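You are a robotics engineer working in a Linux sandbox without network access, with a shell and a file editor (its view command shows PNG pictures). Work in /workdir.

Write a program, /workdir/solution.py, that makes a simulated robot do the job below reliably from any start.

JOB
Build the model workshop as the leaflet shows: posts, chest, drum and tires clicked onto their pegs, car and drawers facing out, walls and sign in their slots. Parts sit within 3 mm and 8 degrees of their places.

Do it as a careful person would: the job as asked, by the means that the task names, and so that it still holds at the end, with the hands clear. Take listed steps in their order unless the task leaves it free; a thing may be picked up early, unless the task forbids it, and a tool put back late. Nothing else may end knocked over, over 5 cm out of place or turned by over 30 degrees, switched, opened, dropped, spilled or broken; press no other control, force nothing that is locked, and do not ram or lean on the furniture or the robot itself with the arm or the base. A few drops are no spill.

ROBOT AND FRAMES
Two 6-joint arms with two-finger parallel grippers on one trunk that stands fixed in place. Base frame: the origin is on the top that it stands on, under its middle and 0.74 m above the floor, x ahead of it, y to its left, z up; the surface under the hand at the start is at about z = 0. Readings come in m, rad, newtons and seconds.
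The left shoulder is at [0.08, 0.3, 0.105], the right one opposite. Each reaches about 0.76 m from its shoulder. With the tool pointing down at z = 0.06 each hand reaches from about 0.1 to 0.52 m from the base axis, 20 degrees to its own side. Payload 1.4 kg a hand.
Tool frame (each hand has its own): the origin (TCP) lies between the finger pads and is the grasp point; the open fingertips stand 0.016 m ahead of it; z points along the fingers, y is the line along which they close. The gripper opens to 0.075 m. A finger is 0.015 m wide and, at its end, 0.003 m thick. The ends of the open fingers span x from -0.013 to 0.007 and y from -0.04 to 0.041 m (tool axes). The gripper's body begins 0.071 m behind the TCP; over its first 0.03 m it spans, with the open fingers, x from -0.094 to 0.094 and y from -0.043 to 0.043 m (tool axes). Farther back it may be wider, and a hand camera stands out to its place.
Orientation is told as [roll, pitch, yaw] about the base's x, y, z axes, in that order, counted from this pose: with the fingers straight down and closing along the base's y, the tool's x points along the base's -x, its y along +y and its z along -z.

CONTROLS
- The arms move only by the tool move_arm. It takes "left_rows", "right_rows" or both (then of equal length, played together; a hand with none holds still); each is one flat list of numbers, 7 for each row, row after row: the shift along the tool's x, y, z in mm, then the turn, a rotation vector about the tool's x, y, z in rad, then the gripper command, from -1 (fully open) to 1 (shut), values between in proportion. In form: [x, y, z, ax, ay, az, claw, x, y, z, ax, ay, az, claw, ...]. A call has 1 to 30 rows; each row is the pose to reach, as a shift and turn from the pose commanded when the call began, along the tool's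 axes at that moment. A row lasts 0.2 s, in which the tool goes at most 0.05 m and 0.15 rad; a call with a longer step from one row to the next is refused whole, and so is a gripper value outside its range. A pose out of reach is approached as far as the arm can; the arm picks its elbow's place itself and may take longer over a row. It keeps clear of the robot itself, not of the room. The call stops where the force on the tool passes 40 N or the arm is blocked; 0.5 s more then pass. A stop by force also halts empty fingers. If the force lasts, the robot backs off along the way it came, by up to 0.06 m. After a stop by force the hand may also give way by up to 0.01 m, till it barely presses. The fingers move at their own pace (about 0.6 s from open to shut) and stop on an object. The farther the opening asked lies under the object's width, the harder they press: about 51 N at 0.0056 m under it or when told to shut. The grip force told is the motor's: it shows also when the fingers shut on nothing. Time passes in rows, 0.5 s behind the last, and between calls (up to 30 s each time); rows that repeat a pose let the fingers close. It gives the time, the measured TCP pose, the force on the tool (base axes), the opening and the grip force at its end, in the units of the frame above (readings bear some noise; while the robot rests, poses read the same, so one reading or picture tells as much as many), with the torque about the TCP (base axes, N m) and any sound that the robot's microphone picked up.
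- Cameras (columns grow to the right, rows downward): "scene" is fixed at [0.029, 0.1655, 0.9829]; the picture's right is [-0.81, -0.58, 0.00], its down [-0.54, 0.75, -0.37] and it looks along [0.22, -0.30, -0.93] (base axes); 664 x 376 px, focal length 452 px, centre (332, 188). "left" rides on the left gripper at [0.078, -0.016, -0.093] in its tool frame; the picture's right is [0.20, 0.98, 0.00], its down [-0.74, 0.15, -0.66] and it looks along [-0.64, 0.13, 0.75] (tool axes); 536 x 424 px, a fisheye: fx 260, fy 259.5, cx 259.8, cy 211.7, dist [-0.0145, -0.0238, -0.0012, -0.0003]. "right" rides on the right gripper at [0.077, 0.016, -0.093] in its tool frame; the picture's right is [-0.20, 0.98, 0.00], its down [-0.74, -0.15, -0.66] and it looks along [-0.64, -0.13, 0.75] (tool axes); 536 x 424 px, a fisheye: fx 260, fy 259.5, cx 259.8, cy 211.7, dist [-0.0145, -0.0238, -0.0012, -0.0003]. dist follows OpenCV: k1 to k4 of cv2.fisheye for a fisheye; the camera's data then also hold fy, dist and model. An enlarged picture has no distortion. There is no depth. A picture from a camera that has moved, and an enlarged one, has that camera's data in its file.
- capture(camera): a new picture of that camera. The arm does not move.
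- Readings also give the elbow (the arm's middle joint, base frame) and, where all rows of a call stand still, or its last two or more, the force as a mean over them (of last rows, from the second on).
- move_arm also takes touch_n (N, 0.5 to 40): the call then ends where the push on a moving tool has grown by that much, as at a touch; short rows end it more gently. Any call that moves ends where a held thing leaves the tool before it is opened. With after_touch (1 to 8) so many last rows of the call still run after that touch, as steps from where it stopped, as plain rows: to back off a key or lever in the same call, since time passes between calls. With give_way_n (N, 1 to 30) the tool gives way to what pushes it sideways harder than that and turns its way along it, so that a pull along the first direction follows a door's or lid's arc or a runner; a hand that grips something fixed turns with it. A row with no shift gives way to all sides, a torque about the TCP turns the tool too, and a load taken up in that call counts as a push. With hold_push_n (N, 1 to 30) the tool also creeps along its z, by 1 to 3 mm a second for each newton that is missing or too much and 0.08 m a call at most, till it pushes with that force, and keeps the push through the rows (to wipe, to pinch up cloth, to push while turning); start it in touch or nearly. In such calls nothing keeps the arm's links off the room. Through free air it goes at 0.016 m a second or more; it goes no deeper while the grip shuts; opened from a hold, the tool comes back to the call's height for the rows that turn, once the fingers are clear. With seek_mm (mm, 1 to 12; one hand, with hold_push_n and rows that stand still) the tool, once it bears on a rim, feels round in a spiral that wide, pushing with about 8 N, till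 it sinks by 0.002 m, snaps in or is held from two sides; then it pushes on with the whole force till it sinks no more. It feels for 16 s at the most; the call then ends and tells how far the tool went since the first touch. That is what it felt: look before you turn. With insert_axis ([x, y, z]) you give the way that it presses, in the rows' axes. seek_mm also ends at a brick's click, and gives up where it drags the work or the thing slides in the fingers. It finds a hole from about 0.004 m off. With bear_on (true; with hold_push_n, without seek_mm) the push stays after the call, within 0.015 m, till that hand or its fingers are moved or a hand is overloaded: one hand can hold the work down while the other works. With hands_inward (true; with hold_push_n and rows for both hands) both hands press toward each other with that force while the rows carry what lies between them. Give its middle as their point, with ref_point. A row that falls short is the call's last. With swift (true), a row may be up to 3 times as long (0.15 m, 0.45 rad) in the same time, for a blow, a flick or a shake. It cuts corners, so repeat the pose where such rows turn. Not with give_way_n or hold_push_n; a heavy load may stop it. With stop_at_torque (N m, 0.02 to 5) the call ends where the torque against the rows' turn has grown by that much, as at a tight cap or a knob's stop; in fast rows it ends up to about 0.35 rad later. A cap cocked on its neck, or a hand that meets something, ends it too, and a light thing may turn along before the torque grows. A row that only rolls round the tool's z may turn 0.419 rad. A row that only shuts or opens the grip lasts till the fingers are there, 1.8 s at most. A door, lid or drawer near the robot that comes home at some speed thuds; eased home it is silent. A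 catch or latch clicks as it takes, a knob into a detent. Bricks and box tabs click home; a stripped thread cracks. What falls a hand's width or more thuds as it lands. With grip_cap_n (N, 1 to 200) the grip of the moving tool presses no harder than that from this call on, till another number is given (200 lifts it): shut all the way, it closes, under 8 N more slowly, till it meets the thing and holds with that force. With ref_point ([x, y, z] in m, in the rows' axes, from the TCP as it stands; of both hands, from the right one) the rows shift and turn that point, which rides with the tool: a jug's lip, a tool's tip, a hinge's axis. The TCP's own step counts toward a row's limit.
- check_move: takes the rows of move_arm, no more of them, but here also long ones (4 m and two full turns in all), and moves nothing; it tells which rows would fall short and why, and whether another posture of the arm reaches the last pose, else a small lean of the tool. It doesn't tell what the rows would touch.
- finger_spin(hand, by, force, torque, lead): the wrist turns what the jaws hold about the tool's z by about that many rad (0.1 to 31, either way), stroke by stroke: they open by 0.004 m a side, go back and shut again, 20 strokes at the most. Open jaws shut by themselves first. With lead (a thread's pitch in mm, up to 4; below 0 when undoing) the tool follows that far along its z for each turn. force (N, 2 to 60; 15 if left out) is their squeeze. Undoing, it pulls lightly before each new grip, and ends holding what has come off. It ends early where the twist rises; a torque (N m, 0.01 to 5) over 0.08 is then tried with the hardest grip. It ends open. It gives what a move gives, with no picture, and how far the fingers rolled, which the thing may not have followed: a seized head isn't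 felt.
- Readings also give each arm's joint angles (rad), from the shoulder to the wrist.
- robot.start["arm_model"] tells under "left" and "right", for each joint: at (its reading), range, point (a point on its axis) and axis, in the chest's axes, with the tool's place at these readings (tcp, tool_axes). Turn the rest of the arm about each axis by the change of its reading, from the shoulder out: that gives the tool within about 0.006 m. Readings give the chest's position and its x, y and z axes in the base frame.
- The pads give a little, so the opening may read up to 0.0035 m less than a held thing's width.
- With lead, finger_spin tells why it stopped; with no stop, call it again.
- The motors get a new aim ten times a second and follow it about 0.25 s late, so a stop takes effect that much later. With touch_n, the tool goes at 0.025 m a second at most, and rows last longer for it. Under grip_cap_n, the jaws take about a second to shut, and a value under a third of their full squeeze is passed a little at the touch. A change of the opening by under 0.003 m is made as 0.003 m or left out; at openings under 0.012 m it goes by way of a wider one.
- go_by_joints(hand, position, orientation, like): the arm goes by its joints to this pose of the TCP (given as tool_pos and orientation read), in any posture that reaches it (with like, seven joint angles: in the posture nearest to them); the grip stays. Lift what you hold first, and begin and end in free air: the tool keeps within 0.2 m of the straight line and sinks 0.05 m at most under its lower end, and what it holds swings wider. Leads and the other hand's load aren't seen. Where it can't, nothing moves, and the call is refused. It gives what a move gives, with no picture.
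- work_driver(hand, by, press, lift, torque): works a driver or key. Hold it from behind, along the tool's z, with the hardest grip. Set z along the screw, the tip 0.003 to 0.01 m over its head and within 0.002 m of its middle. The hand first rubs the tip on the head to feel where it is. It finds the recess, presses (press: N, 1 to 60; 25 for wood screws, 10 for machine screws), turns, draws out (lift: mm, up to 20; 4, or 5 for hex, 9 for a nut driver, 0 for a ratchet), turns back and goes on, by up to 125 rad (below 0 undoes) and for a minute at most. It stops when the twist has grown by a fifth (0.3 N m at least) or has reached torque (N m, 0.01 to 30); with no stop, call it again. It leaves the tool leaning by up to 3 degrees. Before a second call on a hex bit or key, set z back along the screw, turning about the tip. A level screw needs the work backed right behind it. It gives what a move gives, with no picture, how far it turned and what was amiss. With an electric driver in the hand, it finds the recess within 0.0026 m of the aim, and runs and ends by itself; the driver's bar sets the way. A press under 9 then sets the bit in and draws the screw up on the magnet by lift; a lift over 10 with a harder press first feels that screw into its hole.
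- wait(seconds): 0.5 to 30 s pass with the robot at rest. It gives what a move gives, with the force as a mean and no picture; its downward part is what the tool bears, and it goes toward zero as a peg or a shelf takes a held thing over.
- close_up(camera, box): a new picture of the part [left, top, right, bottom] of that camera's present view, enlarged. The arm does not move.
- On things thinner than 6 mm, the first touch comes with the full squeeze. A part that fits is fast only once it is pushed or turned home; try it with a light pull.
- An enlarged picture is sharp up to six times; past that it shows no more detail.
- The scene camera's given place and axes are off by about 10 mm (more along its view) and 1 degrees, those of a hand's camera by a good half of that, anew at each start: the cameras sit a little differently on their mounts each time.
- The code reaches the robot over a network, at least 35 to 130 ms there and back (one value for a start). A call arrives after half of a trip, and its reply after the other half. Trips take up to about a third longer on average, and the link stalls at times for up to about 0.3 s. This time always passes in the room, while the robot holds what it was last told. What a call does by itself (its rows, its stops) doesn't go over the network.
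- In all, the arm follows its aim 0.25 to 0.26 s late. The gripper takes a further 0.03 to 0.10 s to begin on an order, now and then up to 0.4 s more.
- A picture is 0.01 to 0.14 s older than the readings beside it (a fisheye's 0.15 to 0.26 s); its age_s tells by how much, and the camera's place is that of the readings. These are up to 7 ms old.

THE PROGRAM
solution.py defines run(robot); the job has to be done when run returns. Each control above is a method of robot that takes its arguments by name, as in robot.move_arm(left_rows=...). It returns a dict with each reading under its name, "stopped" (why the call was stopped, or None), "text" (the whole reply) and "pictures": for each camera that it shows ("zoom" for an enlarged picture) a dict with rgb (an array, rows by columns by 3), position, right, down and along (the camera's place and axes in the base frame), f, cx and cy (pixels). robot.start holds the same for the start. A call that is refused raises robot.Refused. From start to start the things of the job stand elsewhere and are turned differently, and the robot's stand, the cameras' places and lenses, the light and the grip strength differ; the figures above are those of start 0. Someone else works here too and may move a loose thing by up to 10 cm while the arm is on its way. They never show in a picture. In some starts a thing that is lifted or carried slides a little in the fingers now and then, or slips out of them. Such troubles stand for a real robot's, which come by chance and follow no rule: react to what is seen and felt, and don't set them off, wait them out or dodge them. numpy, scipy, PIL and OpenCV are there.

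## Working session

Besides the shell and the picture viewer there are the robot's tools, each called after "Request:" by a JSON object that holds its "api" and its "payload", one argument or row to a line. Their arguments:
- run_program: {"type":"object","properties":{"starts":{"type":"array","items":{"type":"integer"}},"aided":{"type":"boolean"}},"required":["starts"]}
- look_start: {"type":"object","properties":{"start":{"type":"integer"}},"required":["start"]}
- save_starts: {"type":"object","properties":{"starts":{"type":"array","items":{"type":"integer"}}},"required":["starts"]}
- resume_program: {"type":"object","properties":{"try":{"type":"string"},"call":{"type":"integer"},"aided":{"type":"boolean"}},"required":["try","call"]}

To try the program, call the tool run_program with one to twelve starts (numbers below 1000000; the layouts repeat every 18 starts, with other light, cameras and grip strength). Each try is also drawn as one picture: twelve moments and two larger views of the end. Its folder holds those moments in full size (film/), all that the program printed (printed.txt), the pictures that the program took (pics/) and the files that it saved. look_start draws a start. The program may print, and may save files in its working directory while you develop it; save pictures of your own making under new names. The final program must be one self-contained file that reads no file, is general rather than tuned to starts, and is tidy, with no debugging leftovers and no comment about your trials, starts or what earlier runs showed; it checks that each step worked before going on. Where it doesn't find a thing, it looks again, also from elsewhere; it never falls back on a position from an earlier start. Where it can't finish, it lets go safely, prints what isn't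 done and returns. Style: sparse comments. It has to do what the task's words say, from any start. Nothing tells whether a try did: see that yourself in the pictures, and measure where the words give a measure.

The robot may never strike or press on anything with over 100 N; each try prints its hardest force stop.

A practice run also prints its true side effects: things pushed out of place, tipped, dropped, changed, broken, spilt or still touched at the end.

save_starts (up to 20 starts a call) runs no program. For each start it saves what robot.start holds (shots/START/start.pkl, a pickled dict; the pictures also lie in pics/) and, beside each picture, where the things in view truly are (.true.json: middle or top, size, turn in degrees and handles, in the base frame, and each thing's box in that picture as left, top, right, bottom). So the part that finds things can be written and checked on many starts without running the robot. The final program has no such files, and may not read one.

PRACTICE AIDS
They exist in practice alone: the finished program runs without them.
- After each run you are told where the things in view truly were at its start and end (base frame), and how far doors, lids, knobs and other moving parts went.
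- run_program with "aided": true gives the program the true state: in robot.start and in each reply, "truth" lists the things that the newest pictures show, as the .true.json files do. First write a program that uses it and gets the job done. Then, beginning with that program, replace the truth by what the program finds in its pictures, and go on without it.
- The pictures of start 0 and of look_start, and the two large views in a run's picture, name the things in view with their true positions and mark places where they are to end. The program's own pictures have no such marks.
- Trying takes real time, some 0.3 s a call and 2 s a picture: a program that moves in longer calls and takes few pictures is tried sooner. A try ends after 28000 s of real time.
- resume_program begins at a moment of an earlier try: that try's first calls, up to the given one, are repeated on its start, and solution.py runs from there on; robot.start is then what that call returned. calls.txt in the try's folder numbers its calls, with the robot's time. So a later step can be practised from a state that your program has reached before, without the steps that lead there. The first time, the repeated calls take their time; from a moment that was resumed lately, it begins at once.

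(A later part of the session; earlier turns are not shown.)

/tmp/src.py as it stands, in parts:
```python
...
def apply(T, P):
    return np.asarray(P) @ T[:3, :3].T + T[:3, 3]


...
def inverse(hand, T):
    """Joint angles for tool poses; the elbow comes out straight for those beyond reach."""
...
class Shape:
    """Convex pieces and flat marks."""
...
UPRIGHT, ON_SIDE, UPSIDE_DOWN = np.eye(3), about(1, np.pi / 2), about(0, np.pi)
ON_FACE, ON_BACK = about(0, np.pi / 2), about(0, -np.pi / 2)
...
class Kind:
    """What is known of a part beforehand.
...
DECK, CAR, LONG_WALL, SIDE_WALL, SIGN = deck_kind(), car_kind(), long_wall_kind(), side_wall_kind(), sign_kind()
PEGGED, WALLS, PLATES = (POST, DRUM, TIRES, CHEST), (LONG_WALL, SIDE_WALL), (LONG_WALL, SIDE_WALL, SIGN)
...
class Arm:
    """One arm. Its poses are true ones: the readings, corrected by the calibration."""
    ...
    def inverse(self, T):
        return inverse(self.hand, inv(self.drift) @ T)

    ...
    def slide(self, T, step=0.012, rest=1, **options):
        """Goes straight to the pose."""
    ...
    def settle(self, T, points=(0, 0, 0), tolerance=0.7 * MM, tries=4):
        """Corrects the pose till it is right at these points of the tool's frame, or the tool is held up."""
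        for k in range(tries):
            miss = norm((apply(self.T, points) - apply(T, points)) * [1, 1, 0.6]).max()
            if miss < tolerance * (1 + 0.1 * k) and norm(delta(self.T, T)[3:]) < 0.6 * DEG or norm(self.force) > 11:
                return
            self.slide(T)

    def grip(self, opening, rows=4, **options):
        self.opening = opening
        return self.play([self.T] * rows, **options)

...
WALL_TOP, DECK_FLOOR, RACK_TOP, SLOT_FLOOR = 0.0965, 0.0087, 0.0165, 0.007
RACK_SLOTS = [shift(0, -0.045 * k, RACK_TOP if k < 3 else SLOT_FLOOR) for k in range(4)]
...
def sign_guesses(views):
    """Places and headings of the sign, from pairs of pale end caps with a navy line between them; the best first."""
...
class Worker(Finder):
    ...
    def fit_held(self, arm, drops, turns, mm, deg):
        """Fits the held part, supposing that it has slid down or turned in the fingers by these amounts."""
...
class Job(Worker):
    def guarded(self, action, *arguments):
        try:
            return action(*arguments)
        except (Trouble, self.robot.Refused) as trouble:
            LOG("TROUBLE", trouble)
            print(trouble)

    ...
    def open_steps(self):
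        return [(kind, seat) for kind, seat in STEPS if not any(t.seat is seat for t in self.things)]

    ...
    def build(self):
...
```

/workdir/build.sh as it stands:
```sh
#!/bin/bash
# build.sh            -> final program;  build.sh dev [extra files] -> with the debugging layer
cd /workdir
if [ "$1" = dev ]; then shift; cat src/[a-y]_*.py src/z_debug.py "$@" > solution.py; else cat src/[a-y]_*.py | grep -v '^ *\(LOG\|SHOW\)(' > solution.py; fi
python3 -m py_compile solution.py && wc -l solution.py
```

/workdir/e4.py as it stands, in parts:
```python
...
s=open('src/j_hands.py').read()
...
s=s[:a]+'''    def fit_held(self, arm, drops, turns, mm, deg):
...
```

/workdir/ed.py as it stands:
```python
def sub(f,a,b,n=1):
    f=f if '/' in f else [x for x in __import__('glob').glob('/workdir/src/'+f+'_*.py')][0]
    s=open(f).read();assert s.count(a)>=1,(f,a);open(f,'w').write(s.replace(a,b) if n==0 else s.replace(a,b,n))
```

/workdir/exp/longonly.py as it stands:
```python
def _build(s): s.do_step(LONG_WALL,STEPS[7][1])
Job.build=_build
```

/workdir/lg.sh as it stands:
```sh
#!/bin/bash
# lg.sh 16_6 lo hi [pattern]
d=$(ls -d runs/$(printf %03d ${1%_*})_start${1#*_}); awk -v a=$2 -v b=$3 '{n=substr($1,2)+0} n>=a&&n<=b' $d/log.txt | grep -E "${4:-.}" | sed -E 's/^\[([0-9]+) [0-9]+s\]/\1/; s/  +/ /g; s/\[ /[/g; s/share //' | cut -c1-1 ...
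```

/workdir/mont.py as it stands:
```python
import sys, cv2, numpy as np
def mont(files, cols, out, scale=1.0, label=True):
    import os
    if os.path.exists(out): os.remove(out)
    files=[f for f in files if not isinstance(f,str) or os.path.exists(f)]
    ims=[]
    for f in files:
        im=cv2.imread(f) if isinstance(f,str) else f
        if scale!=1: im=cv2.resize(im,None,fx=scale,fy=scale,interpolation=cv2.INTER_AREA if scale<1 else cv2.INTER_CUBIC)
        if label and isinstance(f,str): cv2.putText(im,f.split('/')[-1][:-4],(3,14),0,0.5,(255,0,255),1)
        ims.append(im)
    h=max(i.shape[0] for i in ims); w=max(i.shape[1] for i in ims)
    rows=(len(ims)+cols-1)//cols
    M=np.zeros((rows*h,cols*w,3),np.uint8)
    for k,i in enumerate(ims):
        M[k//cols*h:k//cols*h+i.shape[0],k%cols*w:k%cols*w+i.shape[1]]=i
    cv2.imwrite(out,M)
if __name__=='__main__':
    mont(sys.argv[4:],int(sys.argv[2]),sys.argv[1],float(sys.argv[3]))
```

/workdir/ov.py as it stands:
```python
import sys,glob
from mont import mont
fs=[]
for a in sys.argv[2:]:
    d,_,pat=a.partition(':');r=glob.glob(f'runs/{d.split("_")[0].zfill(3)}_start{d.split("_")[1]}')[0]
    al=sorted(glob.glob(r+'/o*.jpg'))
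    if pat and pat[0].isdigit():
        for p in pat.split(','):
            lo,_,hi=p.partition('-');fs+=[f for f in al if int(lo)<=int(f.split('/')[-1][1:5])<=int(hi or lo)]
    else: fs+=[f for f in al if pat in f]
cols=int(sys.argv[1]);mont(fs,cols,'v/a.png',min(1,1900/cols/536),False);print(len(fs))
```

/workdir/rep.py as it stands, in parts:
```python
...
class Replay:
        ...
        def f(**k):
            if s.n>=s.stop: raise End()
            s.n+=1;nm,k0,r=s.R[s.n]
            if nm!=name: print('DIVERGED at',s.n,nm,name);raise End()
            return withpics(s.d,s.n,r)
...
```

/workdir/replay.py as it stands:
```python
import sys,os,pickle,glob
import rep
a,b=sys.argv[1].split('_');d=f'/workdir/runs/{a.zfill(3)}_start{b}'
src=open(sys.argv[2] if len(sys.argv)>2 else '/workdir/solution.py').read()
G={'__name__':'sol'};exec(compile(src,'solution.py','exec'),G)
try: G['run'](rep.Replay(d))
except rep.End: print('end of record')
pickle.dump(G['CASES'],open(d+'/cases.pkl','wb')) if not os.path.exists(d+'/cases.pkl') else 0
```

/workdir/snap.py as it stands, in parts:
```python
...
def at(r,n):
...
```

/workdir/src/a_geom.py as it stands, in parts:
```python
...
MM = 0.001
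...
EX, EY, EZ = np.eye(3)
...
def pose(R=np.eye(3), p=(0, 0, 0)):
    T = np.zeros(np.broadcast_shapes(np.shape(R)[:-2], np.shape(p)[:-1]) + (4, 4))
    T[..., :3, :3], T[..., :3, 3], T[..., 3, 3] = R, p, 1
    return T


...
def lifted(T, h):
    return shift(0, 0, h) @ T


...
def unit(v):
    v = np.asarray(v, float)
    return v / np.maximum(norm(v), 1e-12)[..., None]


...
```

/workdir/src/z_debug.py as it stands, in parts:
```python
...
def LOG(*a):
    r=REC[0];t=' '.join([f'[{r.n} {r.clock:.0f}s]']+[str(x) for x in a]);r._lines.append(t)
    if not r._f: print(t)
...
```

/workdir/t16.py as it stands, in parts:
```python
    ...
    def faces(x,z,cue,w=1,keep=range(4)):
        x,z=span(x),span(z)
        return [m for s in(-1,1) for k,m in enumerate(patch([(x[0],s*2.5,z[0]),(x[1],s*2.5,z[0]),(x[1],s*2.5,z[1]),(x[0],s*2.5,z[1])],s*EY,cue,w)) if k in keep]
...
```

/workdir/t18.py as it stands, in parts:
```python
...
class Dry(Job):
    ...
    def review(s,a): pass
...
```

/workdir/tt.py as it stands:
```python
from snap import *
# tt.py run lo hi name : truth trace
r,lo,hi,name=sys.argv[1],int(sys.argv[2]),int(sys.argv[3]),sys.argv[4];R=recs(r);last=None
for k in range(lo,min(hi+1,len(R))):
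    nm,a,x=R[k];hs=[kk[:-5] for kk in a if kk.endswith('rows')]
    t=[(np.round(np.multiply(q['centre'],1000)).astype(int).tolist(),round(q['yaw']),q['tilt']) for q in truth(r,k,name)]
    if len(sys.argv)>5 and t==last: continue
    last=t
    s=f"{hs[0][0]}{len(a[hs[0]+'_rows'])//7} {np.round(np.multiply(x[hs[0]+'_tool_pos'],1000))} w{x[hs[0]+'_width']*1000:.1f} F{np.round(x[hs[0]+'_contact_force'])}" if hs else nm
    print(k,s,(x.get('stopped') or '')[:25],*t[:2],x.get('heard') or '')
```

```bash
cd /workdir && ./lg.sh 25_53 0 99 "bricks|first|more|ident|====|look|shut|TROU|HOME|MISSED|inspected"; ./py tt.py 25_53 0 60 "brick wall" c | cut -c1-130 | head -24; ./py res.py 18_6 469 exp/longonly.py
```

```text
14 bricks [0.245 0.237 0.232 0.229 0.224 0.216]
16 first long wall 0.89 n 370 [198, 204]
16 identified long wall 204 [0.336 0.281 0.061] [0.002 -0.14 0.99 ] [-0.997 -0.077 0.002]
16 ==== long wall left seat 3.9 (0, 28) (0, 28) tilt 12
18 look long wall 0.84 n 182 [-0.01 1.17 0.1 1.27 0.22 -0.17]
22 shut 9.4 [0.01 0.01 0.18 0.11 -0.13 0.14]
23 TROUBLE the grip on the long wall is amiss
35 bricks [0.387 0.384 0.379 0.376 0.372 0.36 ]
37 first long wall 0.97 n 303 [178]
37 identified long wall 178 [0.337 0.279 0.061] [0.008 -0.102 0.995] [-0.998 -0.067 0.008]
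37 ==== long wall left seat 6.8 (15, 28) (15, 28) tilt 12
39 look long wall 0.82 n 142 [0.44 0.76 0.01 0.14 -0.34 0.43]
43 shut 4.3 [0.51 0.44 -0.22 -0.08 0.03 -0.05]
80 HOME long wall 0
84 look long wall 0.83 n 333 [0.25 0.3 -2.24 -0.03 0.7 -0.08]
84 inspected long wall 0.6 0.3
0 start  ([336, 280, 60], 4, 7) ([338, 275, 51], 4, 5) 
1 capture  ([335, 280, 60], 4, 7) ([338, 275, 51], 4, 5) 
3 wait  ([336, 280, 60], 4, 7) ([338, 275, 51], 4, 5) 
4 l15 [206. 238. 178.] w75.0 F[ 0. -1.  1.]  ([337, 281, 60], 4, 8) ([338, 275, 51], 4, 5) 
19 l3 [338. 279. 103.] w14.1 F[0. 0. 1.]  ([336, 283, 60], 4, 4) ([338, 277, 51], 4, 2) 
20 l4 [337. 280.  82.] w14.1 F[-0.  0.  2.]  ([336, 283, 60], 4, 5) ([338, 277, 51], 4, 3) 
22 l5 [338. 275.  80.] w9.4 F[ 1. -1.  5.]  ([337, 278, 60], 4, 6) ([338, 274, 52], 4, 6) 
23 l4 [338. 278.  80.] w18.4 F[ 2. -0.  1.]  ([337, 279, 60], 4, 5) ([338, 275, 51], 4, 5) 
24 l7 [339. 279. 118.] w18.4 F[-0. -0. -1.]  ([337, 279, 60], 4, 6) ([338, 275, 51], 4, 5) 
44 l5 [241. 272. 118.] w4.3 F[-1.  0. -3.]  ([337, 280, 88], 4, 6) ([338, 275, 51], 4, 5) 
45 l17 [206.  12. 123.] w4.3 F[-0. -0.  1.]  ([295, 1, 92], 0, 1) ([337, 282, 51], 4, 5) 
48 l6 [208.  13.  94.] w4.3 F[-0. -0.  0.]  ([296, 2, 64], 1, 1) ([337, 282, 51], 4, 5) 
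49 l2 [209.  13.  94.] w4.3 F[-1.  1. -1.]  ([298, 3, 64], 1, 1) ([337, 282, 51], 4, 5) 
50 l2 [209.  12.  93.] w4.3 F[ 2. -2.  0.]  ([298, 2, 63], 1, 0) ([337, 282, 51], 4, 5) 
53 l2 [210.  12.  93.] w4.3 F[ 0.  1. -1.]  ([299, 2, 63], 1, 0) ([337, 282, 51], 4, 5) 
54 l2 [211.  13.  92.] w4.3 F[ 1. -2.  0.]  ([299, 2, 62], 0, 1) ([337, 282, 51], 4, 5) 
56 l2 [209.  12.  93.] w4.3 F[-1.  3. -2.]  ([299, 3, 63], 1, 1) ([337, 282, 51], 4, 5) 
59 l2 [210.  12.  92.] w4.3 F[-2.  3. -2.]  ([299, 3, 62], 1, 1) ([337, 282, 51], 4, 5) 
60 l2 [210.  12.  92.] w4.3 F[ 1. -2.  0.]  ([299, 2, 61], 1, 1) ([337, 282, 51], 4, 5) 
2696 solution.py
```

Request:
{"api": "resume_program", "payload": {
  "try": "018_start6",
  "call": 469,
  "aided": true
}}

```text
start 6: the program ran to its end; ended at 920 s after 119 calls; force stops 0; side effects: none; picture: runs/026_start6/film.png
truly, at the start (base frame, m): workshop floor slab middle [0.288, 0.073, 0.013], turned -168.0 degrees; long brick wall middle [0.338, 0.402, 0.051], turned 1.0 degrees; notched brick wall middle [0.339, 0.357, 0.051], turned 1.0 degrees; notched brick wall middle [0.34, 0.312, 0.051], turned 1.0 degrees; workshop sign middle [0.341, 0.267, 0.021], turned 1.0 degrees; lift deck middle [0.32, -0.126, 0.009], turned -83.0 degrees; show coupe middle [0.3, -0.255, 0.015], turned -107.0 degrees; lift post middle [0.137, 0.197, 0.007], turned -17.0 degrees; lift post middle [0.461, 0.067, 0.009], turned -166.0 degrees; oil drum middle [0.386, -0.25, 0.01], turned -75.0 degrees; tire stack middle [0.454, -0.122, 0.013], turned 112.0 degrees; model workshop leaflet middle [0.59, 0.004, 0.133], turned -89.0 degrees; flat box leaflet middle [0.578, 0.449, 0.133], turned 91.0 degrees; dashboard middle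 [0.346, 0.51, 0.017], turned -89.0 degrees; push bar middle [0.431, 0.526, 0.01], turned -89.0 degrees; windshield middle [0.251, 0.503, 0.015], turned -89.0 degrees
truly, at the end (base frame, m): workshop floor slab middle [0.288, 0.073, 0.013], turned -168.0 degrees; long brick wall middle [0.303, 0.003, 0.053], turned 12.0 degrees; notched brick wall middle [0.337, 0.353, 0.051], turned 1.0 degrees; notched brick wall middle [0.325, 0.315, 0.051], turned 1.0 degrees; workshop sign middle [0.341, 0.267, 0.021], turned 1.0 degrees; lift deck middle [0.326, 0.079, 0.049], turned 12.0 degrees; show coupe middle [0.325, 0.079, 0.065], turned 102.0 degrees; lift post middle [0.284, 0.07, 0.04], turned 71.0 degrees; lift post middle [0.368, 0.087, 0.04], turned -40.0 degrees; tool chest middle [0.237, 0.013, 0.032], turned -169.0 degrees; oil drum middle [0.208, 0.056, 0.029], turned 86.0 degrees; tire stack middle [0.229, 0.105, 0.029], turned 169.0 degrees; windshield middle [0.251, 0.503, 0.015], turned -89.0 degrees; dashboard middle [0.346, 0.51, 0.017], turned -89.0 degrees; open cab middle [0.249, 0.593, 0.019], turned -89.0 degrees; pickup bed middle [0.344, 0.595, 0.014], turned -89.0 degrees
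not done: side wall, side wall, sign
```

```bash
cd /workdir && ./lg.sh 26_6 0 199 "bricks|first|more|ident|====|look|shut|TROU|HOME|MISSED|inspected|down|rubbed"
```

```text
13 bricks [0.156 0.152 0.141 0.11 0.109 0.105]
15 first long wall 0.97 n 421 [220, 248, 248]
15 identified long wall 248 [0.339 0.384 0.053] [0.009 -0.526 0.85 ] [-1. -0.022 0.009]
15 ==== long wall left seat 15.7 (14, 26) (14, 26) tilt 24
18 look long wall 0.88 n 73 [0.32 -0.81 0.4 3.95 -0.39 -0.22]
27 shut 4.6 [0.13 0.58 -0.56 -0.26 0.02 -0.09]
72 HOME long wall 0
76 look long wall 0.74 n 242 [-2.32 0.09 3.8 -5.44 -3.29 0.08]
76 inspected long wall 6.9 6.5
79 look long wall 0.77 n 446 [8.17 -0.55 -1.03 -2.81 -3.37 0.11]
79 inspected long wall 7.2 4.5
82 look long wall 0.73 n 373 [3.37 0.24 0.58 -3.9 -2.93 -0.32]
82 inspected long wall 4.2 5.1
85 look long wall 0.73 n 413 [2.67 0.25 -1.57 -3.54 -2.82 -0.09]
85 inspected long wall 3.6 4.7
85 ==== long wall left seat 0.6 (2, 31) (2, 31) tilt 6
87 look long wall 0.92 n 217 [1.74 0.63 3.52 -1. -0.95 -0.35]
92 shut 4.3 [0.09 0.44 0.36 0.18 0.01 0.07]
112 HOME long wall 0
116 look long wall 0.89 n 234 [0.95 0.05 -0.13 0.3 -0.92 0.1 ]
116 inspected long wall 0.6 0.6
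```

```bash
cd /workdir && ./py tt.py 26_6 56 93 "long brick" c | cut -c1-100; ./lg.sh 26_6 58 75 "miss|slab|gauge|opened|rubbed" | cut -c1-110
```

```text
56 close_up  ([316, 4, 76], 12, 1) 
57 l2 [398.  19. 110.] w4.3 F[ 1.  0. -1.]  ([315, 4, 76], 12, 1) 
58 l2 [398.  18. 110.] w4.3 F[-2.  2. -2.]  ([315, 3, 76], 12, 1) 
59 l2 [397.  18. 109.] w4.3 F[-2.  0. -0.]  ([315, 3, 75], 12, 1) 
60 l2 [399.  18. 110.] w4.3 F[-2.  3. -3.]  ([316, 2, 77], 12, 1) 
61 l2 [397.  20. 107.] w4.3 F[ 3. -4.  0.]  ([314, 4, 74], 12, 1) 
62 l2 [399.  18. 113.] w4.3 F[-3.  3. -1.]  ([316, 1, 79], 12, 0) 
63 l2 [398.  19. 109.] w4.3 F[ 1. -2.  0.]  ([315, 4, 75], 12, 1) 
64 l2 [398.  19. 109.] w4.3 F[-2.  2. -1.]  ([315, 3, 76], 12, 1) 
67 l12 [398.  20.  96.] w4.3 F[-1. -2.  9.]  ([315, 4, 63], 12, 1) 
68 l3 [398.  20.  96.] w4.3 F[-2.  1.  4.]  ([315, 4, 63], 11, 1) 
69 l2 [398.  19.  97.] w4.3 F[-3.  4. -2.]  ([316, 4, 63], 12, 1) 
70 l2 [399.  20. 100.] w4.3 F[-3.  3. -1.]  ([316, 4, 65], 12, 1) 
73 l4 [398.  19. 100.] w34.3 F[-1.  2. -2.]  ([313, 9, 58], 12, 6) 
93 l7 [285.   0. 120.] w4.3 F[ 0. -0. -2.]  ([313, 9, 96], 12, 5) 
65 gauge long wall 0.67 n 246 [-0.09 0.04 0.65 -0.04 0.29 0.15] 1
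66 slab 0.89 n 309 [0.43 0.65 -0.49 0. -0. 0.05]
66 miss [0.47 0.56 10.56 0.47 0.76 11.69] [-0.03 -0.33 0.06] [-2.2 2.4 -0.9]
67 miss [0.57 -0.33 -3.05 0.56 0.37 -1.91] [-0.09 -0.33 0.2 ] [-1.1 -2. 9.2]
67 miss [0.57 -0.33 -3.05 0.56 0.37 -1.91] [-0.09 -0.33 0.2 ] [-1.1 -2. 9.2]
67 miss [0.57 -0.33 -3.05 0.56 0.37 -1.91] [-0.09 -0.33 0.2 ] [-1.1 -2. 9.2]
71 gauge long wall 0.66 n 238 [-0.18 0.05 0.46 0.02 -0.03 0.2 ] 1
72 slab 0.88 n 281 [0.32 -0.09 -0.12 0.29 -0.17 -0.02]
72 miss [-0.94 -0.38 0.67 -0.94 0.03 0.92] [0.22 -0.07 0.12] [-2.9 2.8 -1.2]
73 opened [-0.4 -0.5 -0.01 -0. 0. -0.11] [-0.8 1.9 -1.7]
75 slab 0.95 n 351 [-0.08 0.43 0.4 -0.5 0.15 -0.1 ]
```

```bash
cd /workdir && ./lg.sh 26_6 27 57 "gauge" | cut -c1-110; ./py tt.py 26_6 27 31 "long brick" c | cut -c1-100; N=$(./lg.sh 26_6 27 57 gauge | awk '{print $1}' | head -3 | paste -sd,); ./py ov.py 3 26_6:$N
```

```text
30 gauge long wall 0.64 n 216 [2.96 -0.09 8.38 0.12 1.67 -0.17] 5
34 gauge long wall 0.65 n 233 [2.09 -0.12 3.91 0.12 2.54 0.12] 1
41 gauge long wall 0.66 n 241 [-0.28 0.02 0.74 0.11 0.23 0.11] 1
46 gauge long wall 0.66 n 239 [-0.43 0.06 0.15 0.12 -0.05 0.1 ] 1
55 gauge long wall 0.68 n 237 [-0.8 0. -0.13 0.13 -0.46 0.3 ] 1
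27 l5 [435. 362.  77.] w4.6 F[1. 1. 3.]  ([349, 379, 56], 2, 34) 
28 l6 [436. 362. 107.] w4.3 F[ 0.  0. -3.]  ([350, 375, 83], 4, 35) 
29 l24 [398.  23. 126.] w4.3 F[-3.  2. -2.]  ([313, 7, 100], 11, 5) 
3
```

View /workdir/v/a.png

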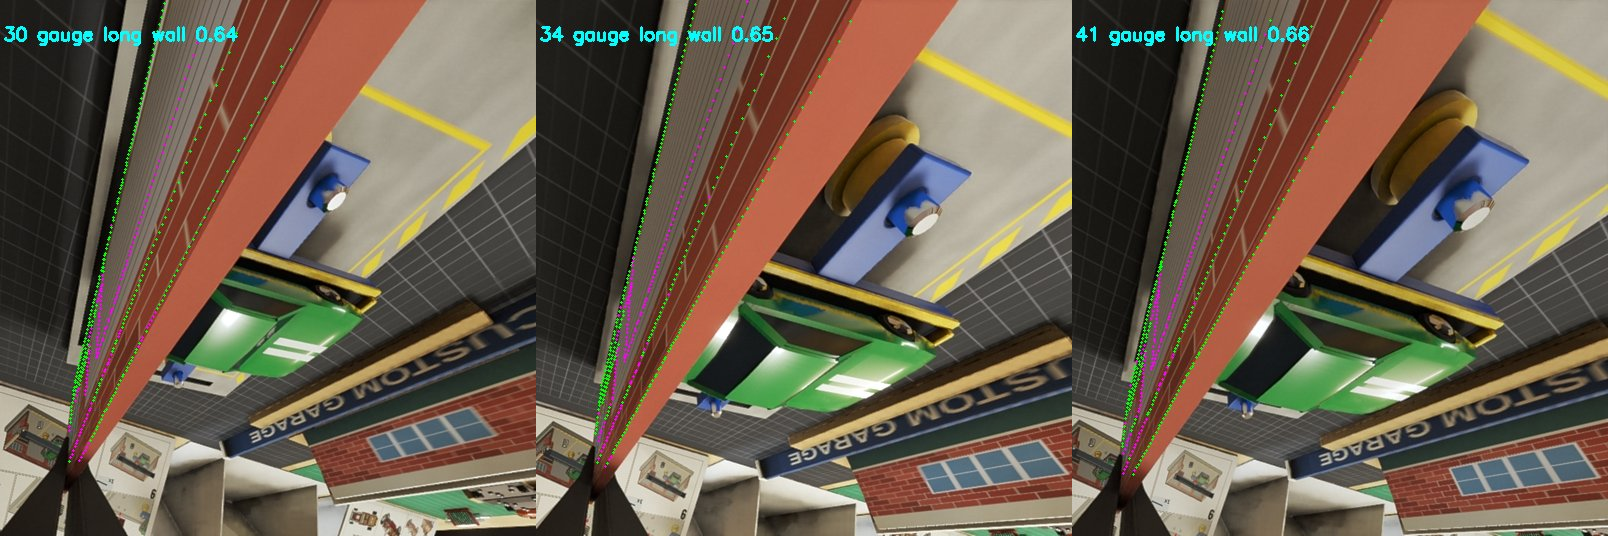

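```bash
cd /workdir && for k in "long wall" "side wall" sign; do grep -h "gauge $k" runs/020*/log.txt | sed -E 's/.*share ([0-9.]+).*/\1/' | sort -n | awk '{a[NR]=$1} END{print NR,a[1],a[int(NR*.05)+1],a[int(NR*.2)],a[int(NR*.5)]}'; done; cat > t79.py <<'E'
from snap import *
r,n=sys.argv[1],int(sys.argv[2])
job,v=at(r,n);arm=v.arm;arm.view=lambda *a:v;th=arm.held
dev.SHOW=lambda v,f,*a:print(round(f.share,2),round(f.count),*a)
for a in (((0,7,14,21,28),[0],2,4),((-7,0,7,14,21,28),[0,-5,5],2,4),((0,14,28),(0,-12,12,-24,24),4,12)):
    t=time.time();f=job.fit_held(arm,*a);print(apply(f.T,th.kind.shape.centre),time.time()-t)
E
./py t79.py 26_6 30
```

```text
159 0.28 0.49 0.74 0.83
177 0.55 0.68 0.77 0.86
77 0.66 0.67 0.80 0.87
0.64 216 gauge long wall [ 2.96 -0.09  8.38  0.12  1.67 -0.17] 5
[0.302 0.006 0.088] 0.519219160079956
0.76 258 gauge long wall [ 0.15 -0.05  1.07  0.62  4.71 -0.25] 18
[0.3   0.005 0.101] 1.759838342666626
0.65 221 gauge long wall [ 0.85 -0.03  2.74  0.25  7.02 -0.42] 15
[0.299 0.005 0.103] 1.301112413406372
```

```bash
cd /workdir && grep -n "def lifted" -A3 src/a_geom.py; grep -n "^def pose" -A8 src/a_geom.py; ./py - <<'E'
from ed import sub
sub('h','''def grasp_costs(''','''def drawn_up(T, height):
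    """The tool's poses, moved up along the faces of its pads."""
    across = T[..., :3, 1]
    return pose(p=unit(EZ - across * across[..., 2:]) * np.asarray(height)[..., None]) @ T


def grasp_costs(''')
sub('h','''        T = np.repeat(tools[tuple(at.T)][None], 3, 0)
        T[..., 2, 3] += np.outer([0, 0.4, 1], rises[at[:, 0]])
        Q = arm.inverse(T)
''','''        Q = arm.inverse(drawn_up(tools[tuple(at.T)], np.outer([0, 0.4, 1], rises[at[:, 0]])))
''')
sub('j','hover = lifted(thing.T @ grasp, rise)','hover = drawn_up(thing.T @ grasp, rise)')
sub('j','''        arm.slide(lifted(T, 0.8 * rise), rest=2)
        arm.settle(lifted(T, 0.8 * rise), tolerance=2 * MM, tries=2)
        stopped = arm.slide(lifted(T, 2 * MM), 0.008''','''        arm.slide(drawn_up(T, 0.8 * rise), rest=2)
        arm.settle(drawn_up(T, 0.8 * rise), tolerance=2 * MM, tries=2)
        stopped = arm.slide(drawn_up(T, 2 * MM), 0.008''')
sub('j','''class Worker(Finder):''','''def by_faces(arm):
    """Whether the arm holds a plate by its faces."""
    return arm.held.kind.widths[arm.index[0]] < 6 * MM


class Worker(Finder):''')
sub('j','play, points = 0.3 if kind in PLATES else 1,','play, points = 0.3 if by_faces(arm) else 1,')
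sub('j','''        if kind in PLATES:
            thing.local = flush''','''        if by_faces(arm):
            thing.local = flush''')
sub('j','''        if kind in PLATES:
            # Its face''','''        if by_faces(arm):
            # Its face''')
sub('j','self.fit_held(arm, drops, [0], 2, 4)','self.fit_held(arm, drops, (0, -5, 5) if kind in PLATES else [0], 2, 4)')
sub('j','taker.opening = 0.03','taker.opening = kind.widths[move.release[0]] + 0.025')
sub('j','giver.grip(0.025)','giver.grip(giver.width + 0.02)')
sub('d','''(80, 20)), 7, 50)
    return Kind("sign", Shape(solids), bulk, pinches, order=2, colour="blue", sink''','''(80, 20)), 7, 50)
    pinches += [((x, 0, 13.8), EZ, 27.6, 4, 4 + (x / 30) ** 2) for x in (0, -30, 30, -60, 60)]
    return Kind("sign", Shape(solids), bulk, pinches, (UPRIGHT, ON_FACE), 2, "blue", sink''')
sub('g','''                  (self.rack, 71, (-158, 23), SLOT_FLOOR if kind in PLATES else RACK_TOP)]
''','''                  (self.rack, 71, (-158, 23), RACK_TOP)]
        floors += [(self.rack @ slot, 71, 11, SLOT_FLOOR) for slot in RACK_SLOTS if kind in PLATES]
''')
sub('i','''        signs = [(T[:3, 3] - 0.012 * EZ, [T]) for T in sign_guesses(views if kind is SIGN else [])]''','''        signs = [(T[:3, 3] - 0.012 * EZ, [T @ pose(R) for R in (UPRIGHT, ON_FACE, ON_BACK)])
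                 for T in sign_guesses(views if kind is SIGN else [])]''')
sub('k','''        self.review([SIGN])
''','''        self.review([SIGN])

    def finish(self):
        """Has another go at the steps that were left open."""
        if self.open_steps():
            self.build()
''')
sub('k','''        job.guarded(job.build)
''','''        job.guarded(job.build)
        job.guarded(job.finish)
''')
E
for s in 48 49 51 52 54 56 57; do echo $s $(./lg.sh 20_$s 0 9999 "==== sign|shut" | grep -A1 "==== sign" | cut -c1-28 | tr '\n' ' '); done; timeout 500 ./py t18.py 0 9 2>&1 | tail -8 | cut -c1-200
```

```text
80:def lifted(T, h):
81-    return shift(0, 0, h) @ T
82-
83-
48:def pose(R=np.eye(3), p=(0, 0, 0)):
49-    T = np.zeros(np.broadcast_shapes(np.shape(R)[:-2], np.shape(p)[:-1]) + (4, 4))
50-    T[..., :3, :3], T[..., :3, 3], T[..., 3, 3] = R, p, 1
51-    return T
52-
53-
54-def shift(x, y, z):
55-    return pose(p=(x, y, z))
56-
48 264 ==== sign left spot 2.2 267 ==== sign left spot 2.4 277 shut 4.1 [-0.08 0.34 0.0 -- 700 ==== sign left seat 0.2 707 shut 4.1 [-0.01 -0.16 -0
49 662 ==== sign right seat 0.3 669 shut 4.1 [-0.27 0. -0.37
51 633 ==== sign left seat 9.9 640 shut 4.1 [0.88 -0.18 0.3 677 ==== sign left seat 0.1 684 shut 4.1 [0.25 -0.14 -0.
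52 781 ==== sign left seat 2.7 791 shut 4.1 [-0.26 0.46 -1.
54 754 ==== sign left seat 2.6 765 shut 4.1 [-0.24 0.27 -0.
56 748 ==== sign left seat 1.6 756 shut 4.3 [0.38 -0.19 -0.
57 754 ==== sign left seat 2.9 762 shut 4.0 [0.65 0.07 -0.1
0 12 post(4.2)r'^l0 post(5.6)r'''^r0 deck(0.3)r12 car(0.9)r6 ches(5.6)r'''^r0 tire(0.3)r6 drum(6.1)rl''r0 long(1.1)l30 side(0.0)l6 side(1.5)l36 sign(2.5)l12 28  []
9 11 post(3.8)r'^l0 post(4.5)r''^l0 deck(0.3)r12 car(1.1)r12 ches(0.0)r0 drum(3.5)r'^l0 long(0.2)l12 side(0.0)l0 side(0.4)l18 sign(2.9)l6 65 OPEN ['tires']
```

```bash
cd /workdir && cat t18.py | head -30; ls -d runs/*_start{9,27,45} ; grep -h "HOME tires" runs/*_start{9,27}/log.txt; ./lg.sh 20_54 765 770 | cut -c1-60; sed -n '766,768p' runs/020_start54/calls.txt
```

```text
from fake import *
import json
LOG=SHOW=lambda *a:None
import dev;dev.LOG=dev.SHOW=LOG
NAMES={'post':POST,'deck':DECK,'coupe':CAR,'chest':CHEST,'stack':TIRES,'drum':DRUM,'long':LONG_WALL,'notched':SIDE_WALL,'sign':SIGN,'slab':SLAB}
def world(st,rng):
    T={}
    for f in glob.glob(f'/workdir/shots/{st}/pics/*.true.json'):
        for x in json.load(open(f))['things']: T[x['name']+str(x['centre'])]=x
    things=[]
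    for x in T.values():
        k=[v for n,v in NAMES.items() if n in x['name']]
        if not k: continue
        k=k[0];R=about(2,x['yaw']*DEG)
        if k is CAR: R=R@about(2,np.pi/2)
        if k is SLAB: P=pose(R,x['centre'][:2]+[SLAB_TOP])
        elif k in(LONG_WALL,SIDE_WALL): P=pose(R,x['centre'][:2]+[0.0165])
        elif k is SIGN: P=pose(R,x['centre'][:2]+[x['foot_top_z'][0]])
        elif x['tilt']>45: P=k.resting(about(2,rng.uniform(0,6.3))@k.rests[1],x['centre'])
        else: P=k.resting(R,x['centre'])
        things.append(Thing(k,P,False))
    return sorted(things,key=lambda t:t.kind is not SLAB)
class Dry(Job):
    def take(s,t,m): m.arm.held=t;m.arm.index=m.index;s.out.append(f'{t.kind.name[:4]}({m.cost:.1f})') if t is not s.last else 0;s.last=t
    def insert(s,t,m): m.arm.held=None;t.put(m.goal,s.slab);s.out[-1]+=m.arm.hand[0]+f"{np.arccos(-(m.goal@t.kind.grasps[m.release])[2,2])/DEG:.0f}"
    def set_down(s,t,m): m.arm.held=None;t.put(m.goal);s.out[-1]+=m.arm.hand[0]+"'"*int(abs(wrap(m.release[1]-m.index[1],60)))+'^'*int(m.goal[2,3]>0.018)
    def hand_over(s,t,m): o=s.other(m.arm);m.arm.held=None;o.held=t;t.put(m.goal,o);o.index=m.release;s.out[-1]+=m.arm.hand[0]+'>'
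    def inspect(s,*a): return True
    def review(s,a): pass
    def find(s,t,views=()): s.things.remove(t)
runs/008_start9
runs/011_start9
runs/016_start9
runs/018_start9
[476 819s] HOME tires 0
[428 674s] HOME tires 0
765 shut 4.1 [-0.24 0.27 -0.87 0.02 0. 0.15]
768 gauge sign 0.83 n 155 [-3.45 0.05 1.95 0.2 1.67 -0.43] 2
769 slab 0.97 n 398 [-1.05 -0.81 0.53 0.18 0.11 -0.25]
769 miss [-1.13 -1.17 20.59 -1.21 1.7 25.5 ] [-0.19 -1.28 0.
766 1272.8 s move_arm
767 1277.7 s move_arm
768 1277.8 s close_upls: cannot access 'runs/*_start27': No such file or directory
ls: cannot access 'runs/*_start45': No such file or directory
grep: runs/*_start27/log.txt: No such file or directory
```

```bash
cd /workdir && cat > exp/drop.py <<'E'
_call=Arm.call;_D={}
def _dropcall(s,rows,**o):
    if not _D:
        g=np.random.default_rng(int(abs(s.robot.start['left_tool_pos'][0]+s.robot.start['right_tool_pos'][1]*7)*1e5)+int(s.robot.start['pictures']['scene']['rgb'].sum()))
        _D.update(g=g,todo=[[LONG_WALL,SIDE_WALL,SIDE_WALL][g.integers(3)],SIGN],skip=g.integers(2))
    t=s.held
    if t and t.kind in _D['todo'] and len(rows)>=12 and not o and s.cell.open_steps()[0][0] is t.kind and t.parent is s and t.share==1:
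        if not(t.kind is SIDE_WALL and _D['skip'] and len(s.cell.open_steps())>2):
            _D['todo'].remove(t.kind);k=int(_D['g'].integers(5,11));rows=[list(r) for r in rows[:k+2]];rows+=[list(rows[-1]) for _ in range(5)]
            for r in rows[k:k+3]: r[6]=0.65
            LOG('DROPPING',t.kind.name,k)
    return _call(s,rows,**o)
Arm.call=_dropcall
E
./build.sh dev exp/drop.py; rm -rf bak/src_021; cp -r src bak/src_027; timeout 550 ./py replay.py 21_63 2>&1 | tail -4 | cut -c1-200
```

```text
2706 solution.py
[92 217s] slab share 0.99 n 650 [-0.43 -0.16 -0.64 -0.09 -0.01  0.05]
DIVERGED at 93 capture move_arm
[92 217s] real 30
end of record
```

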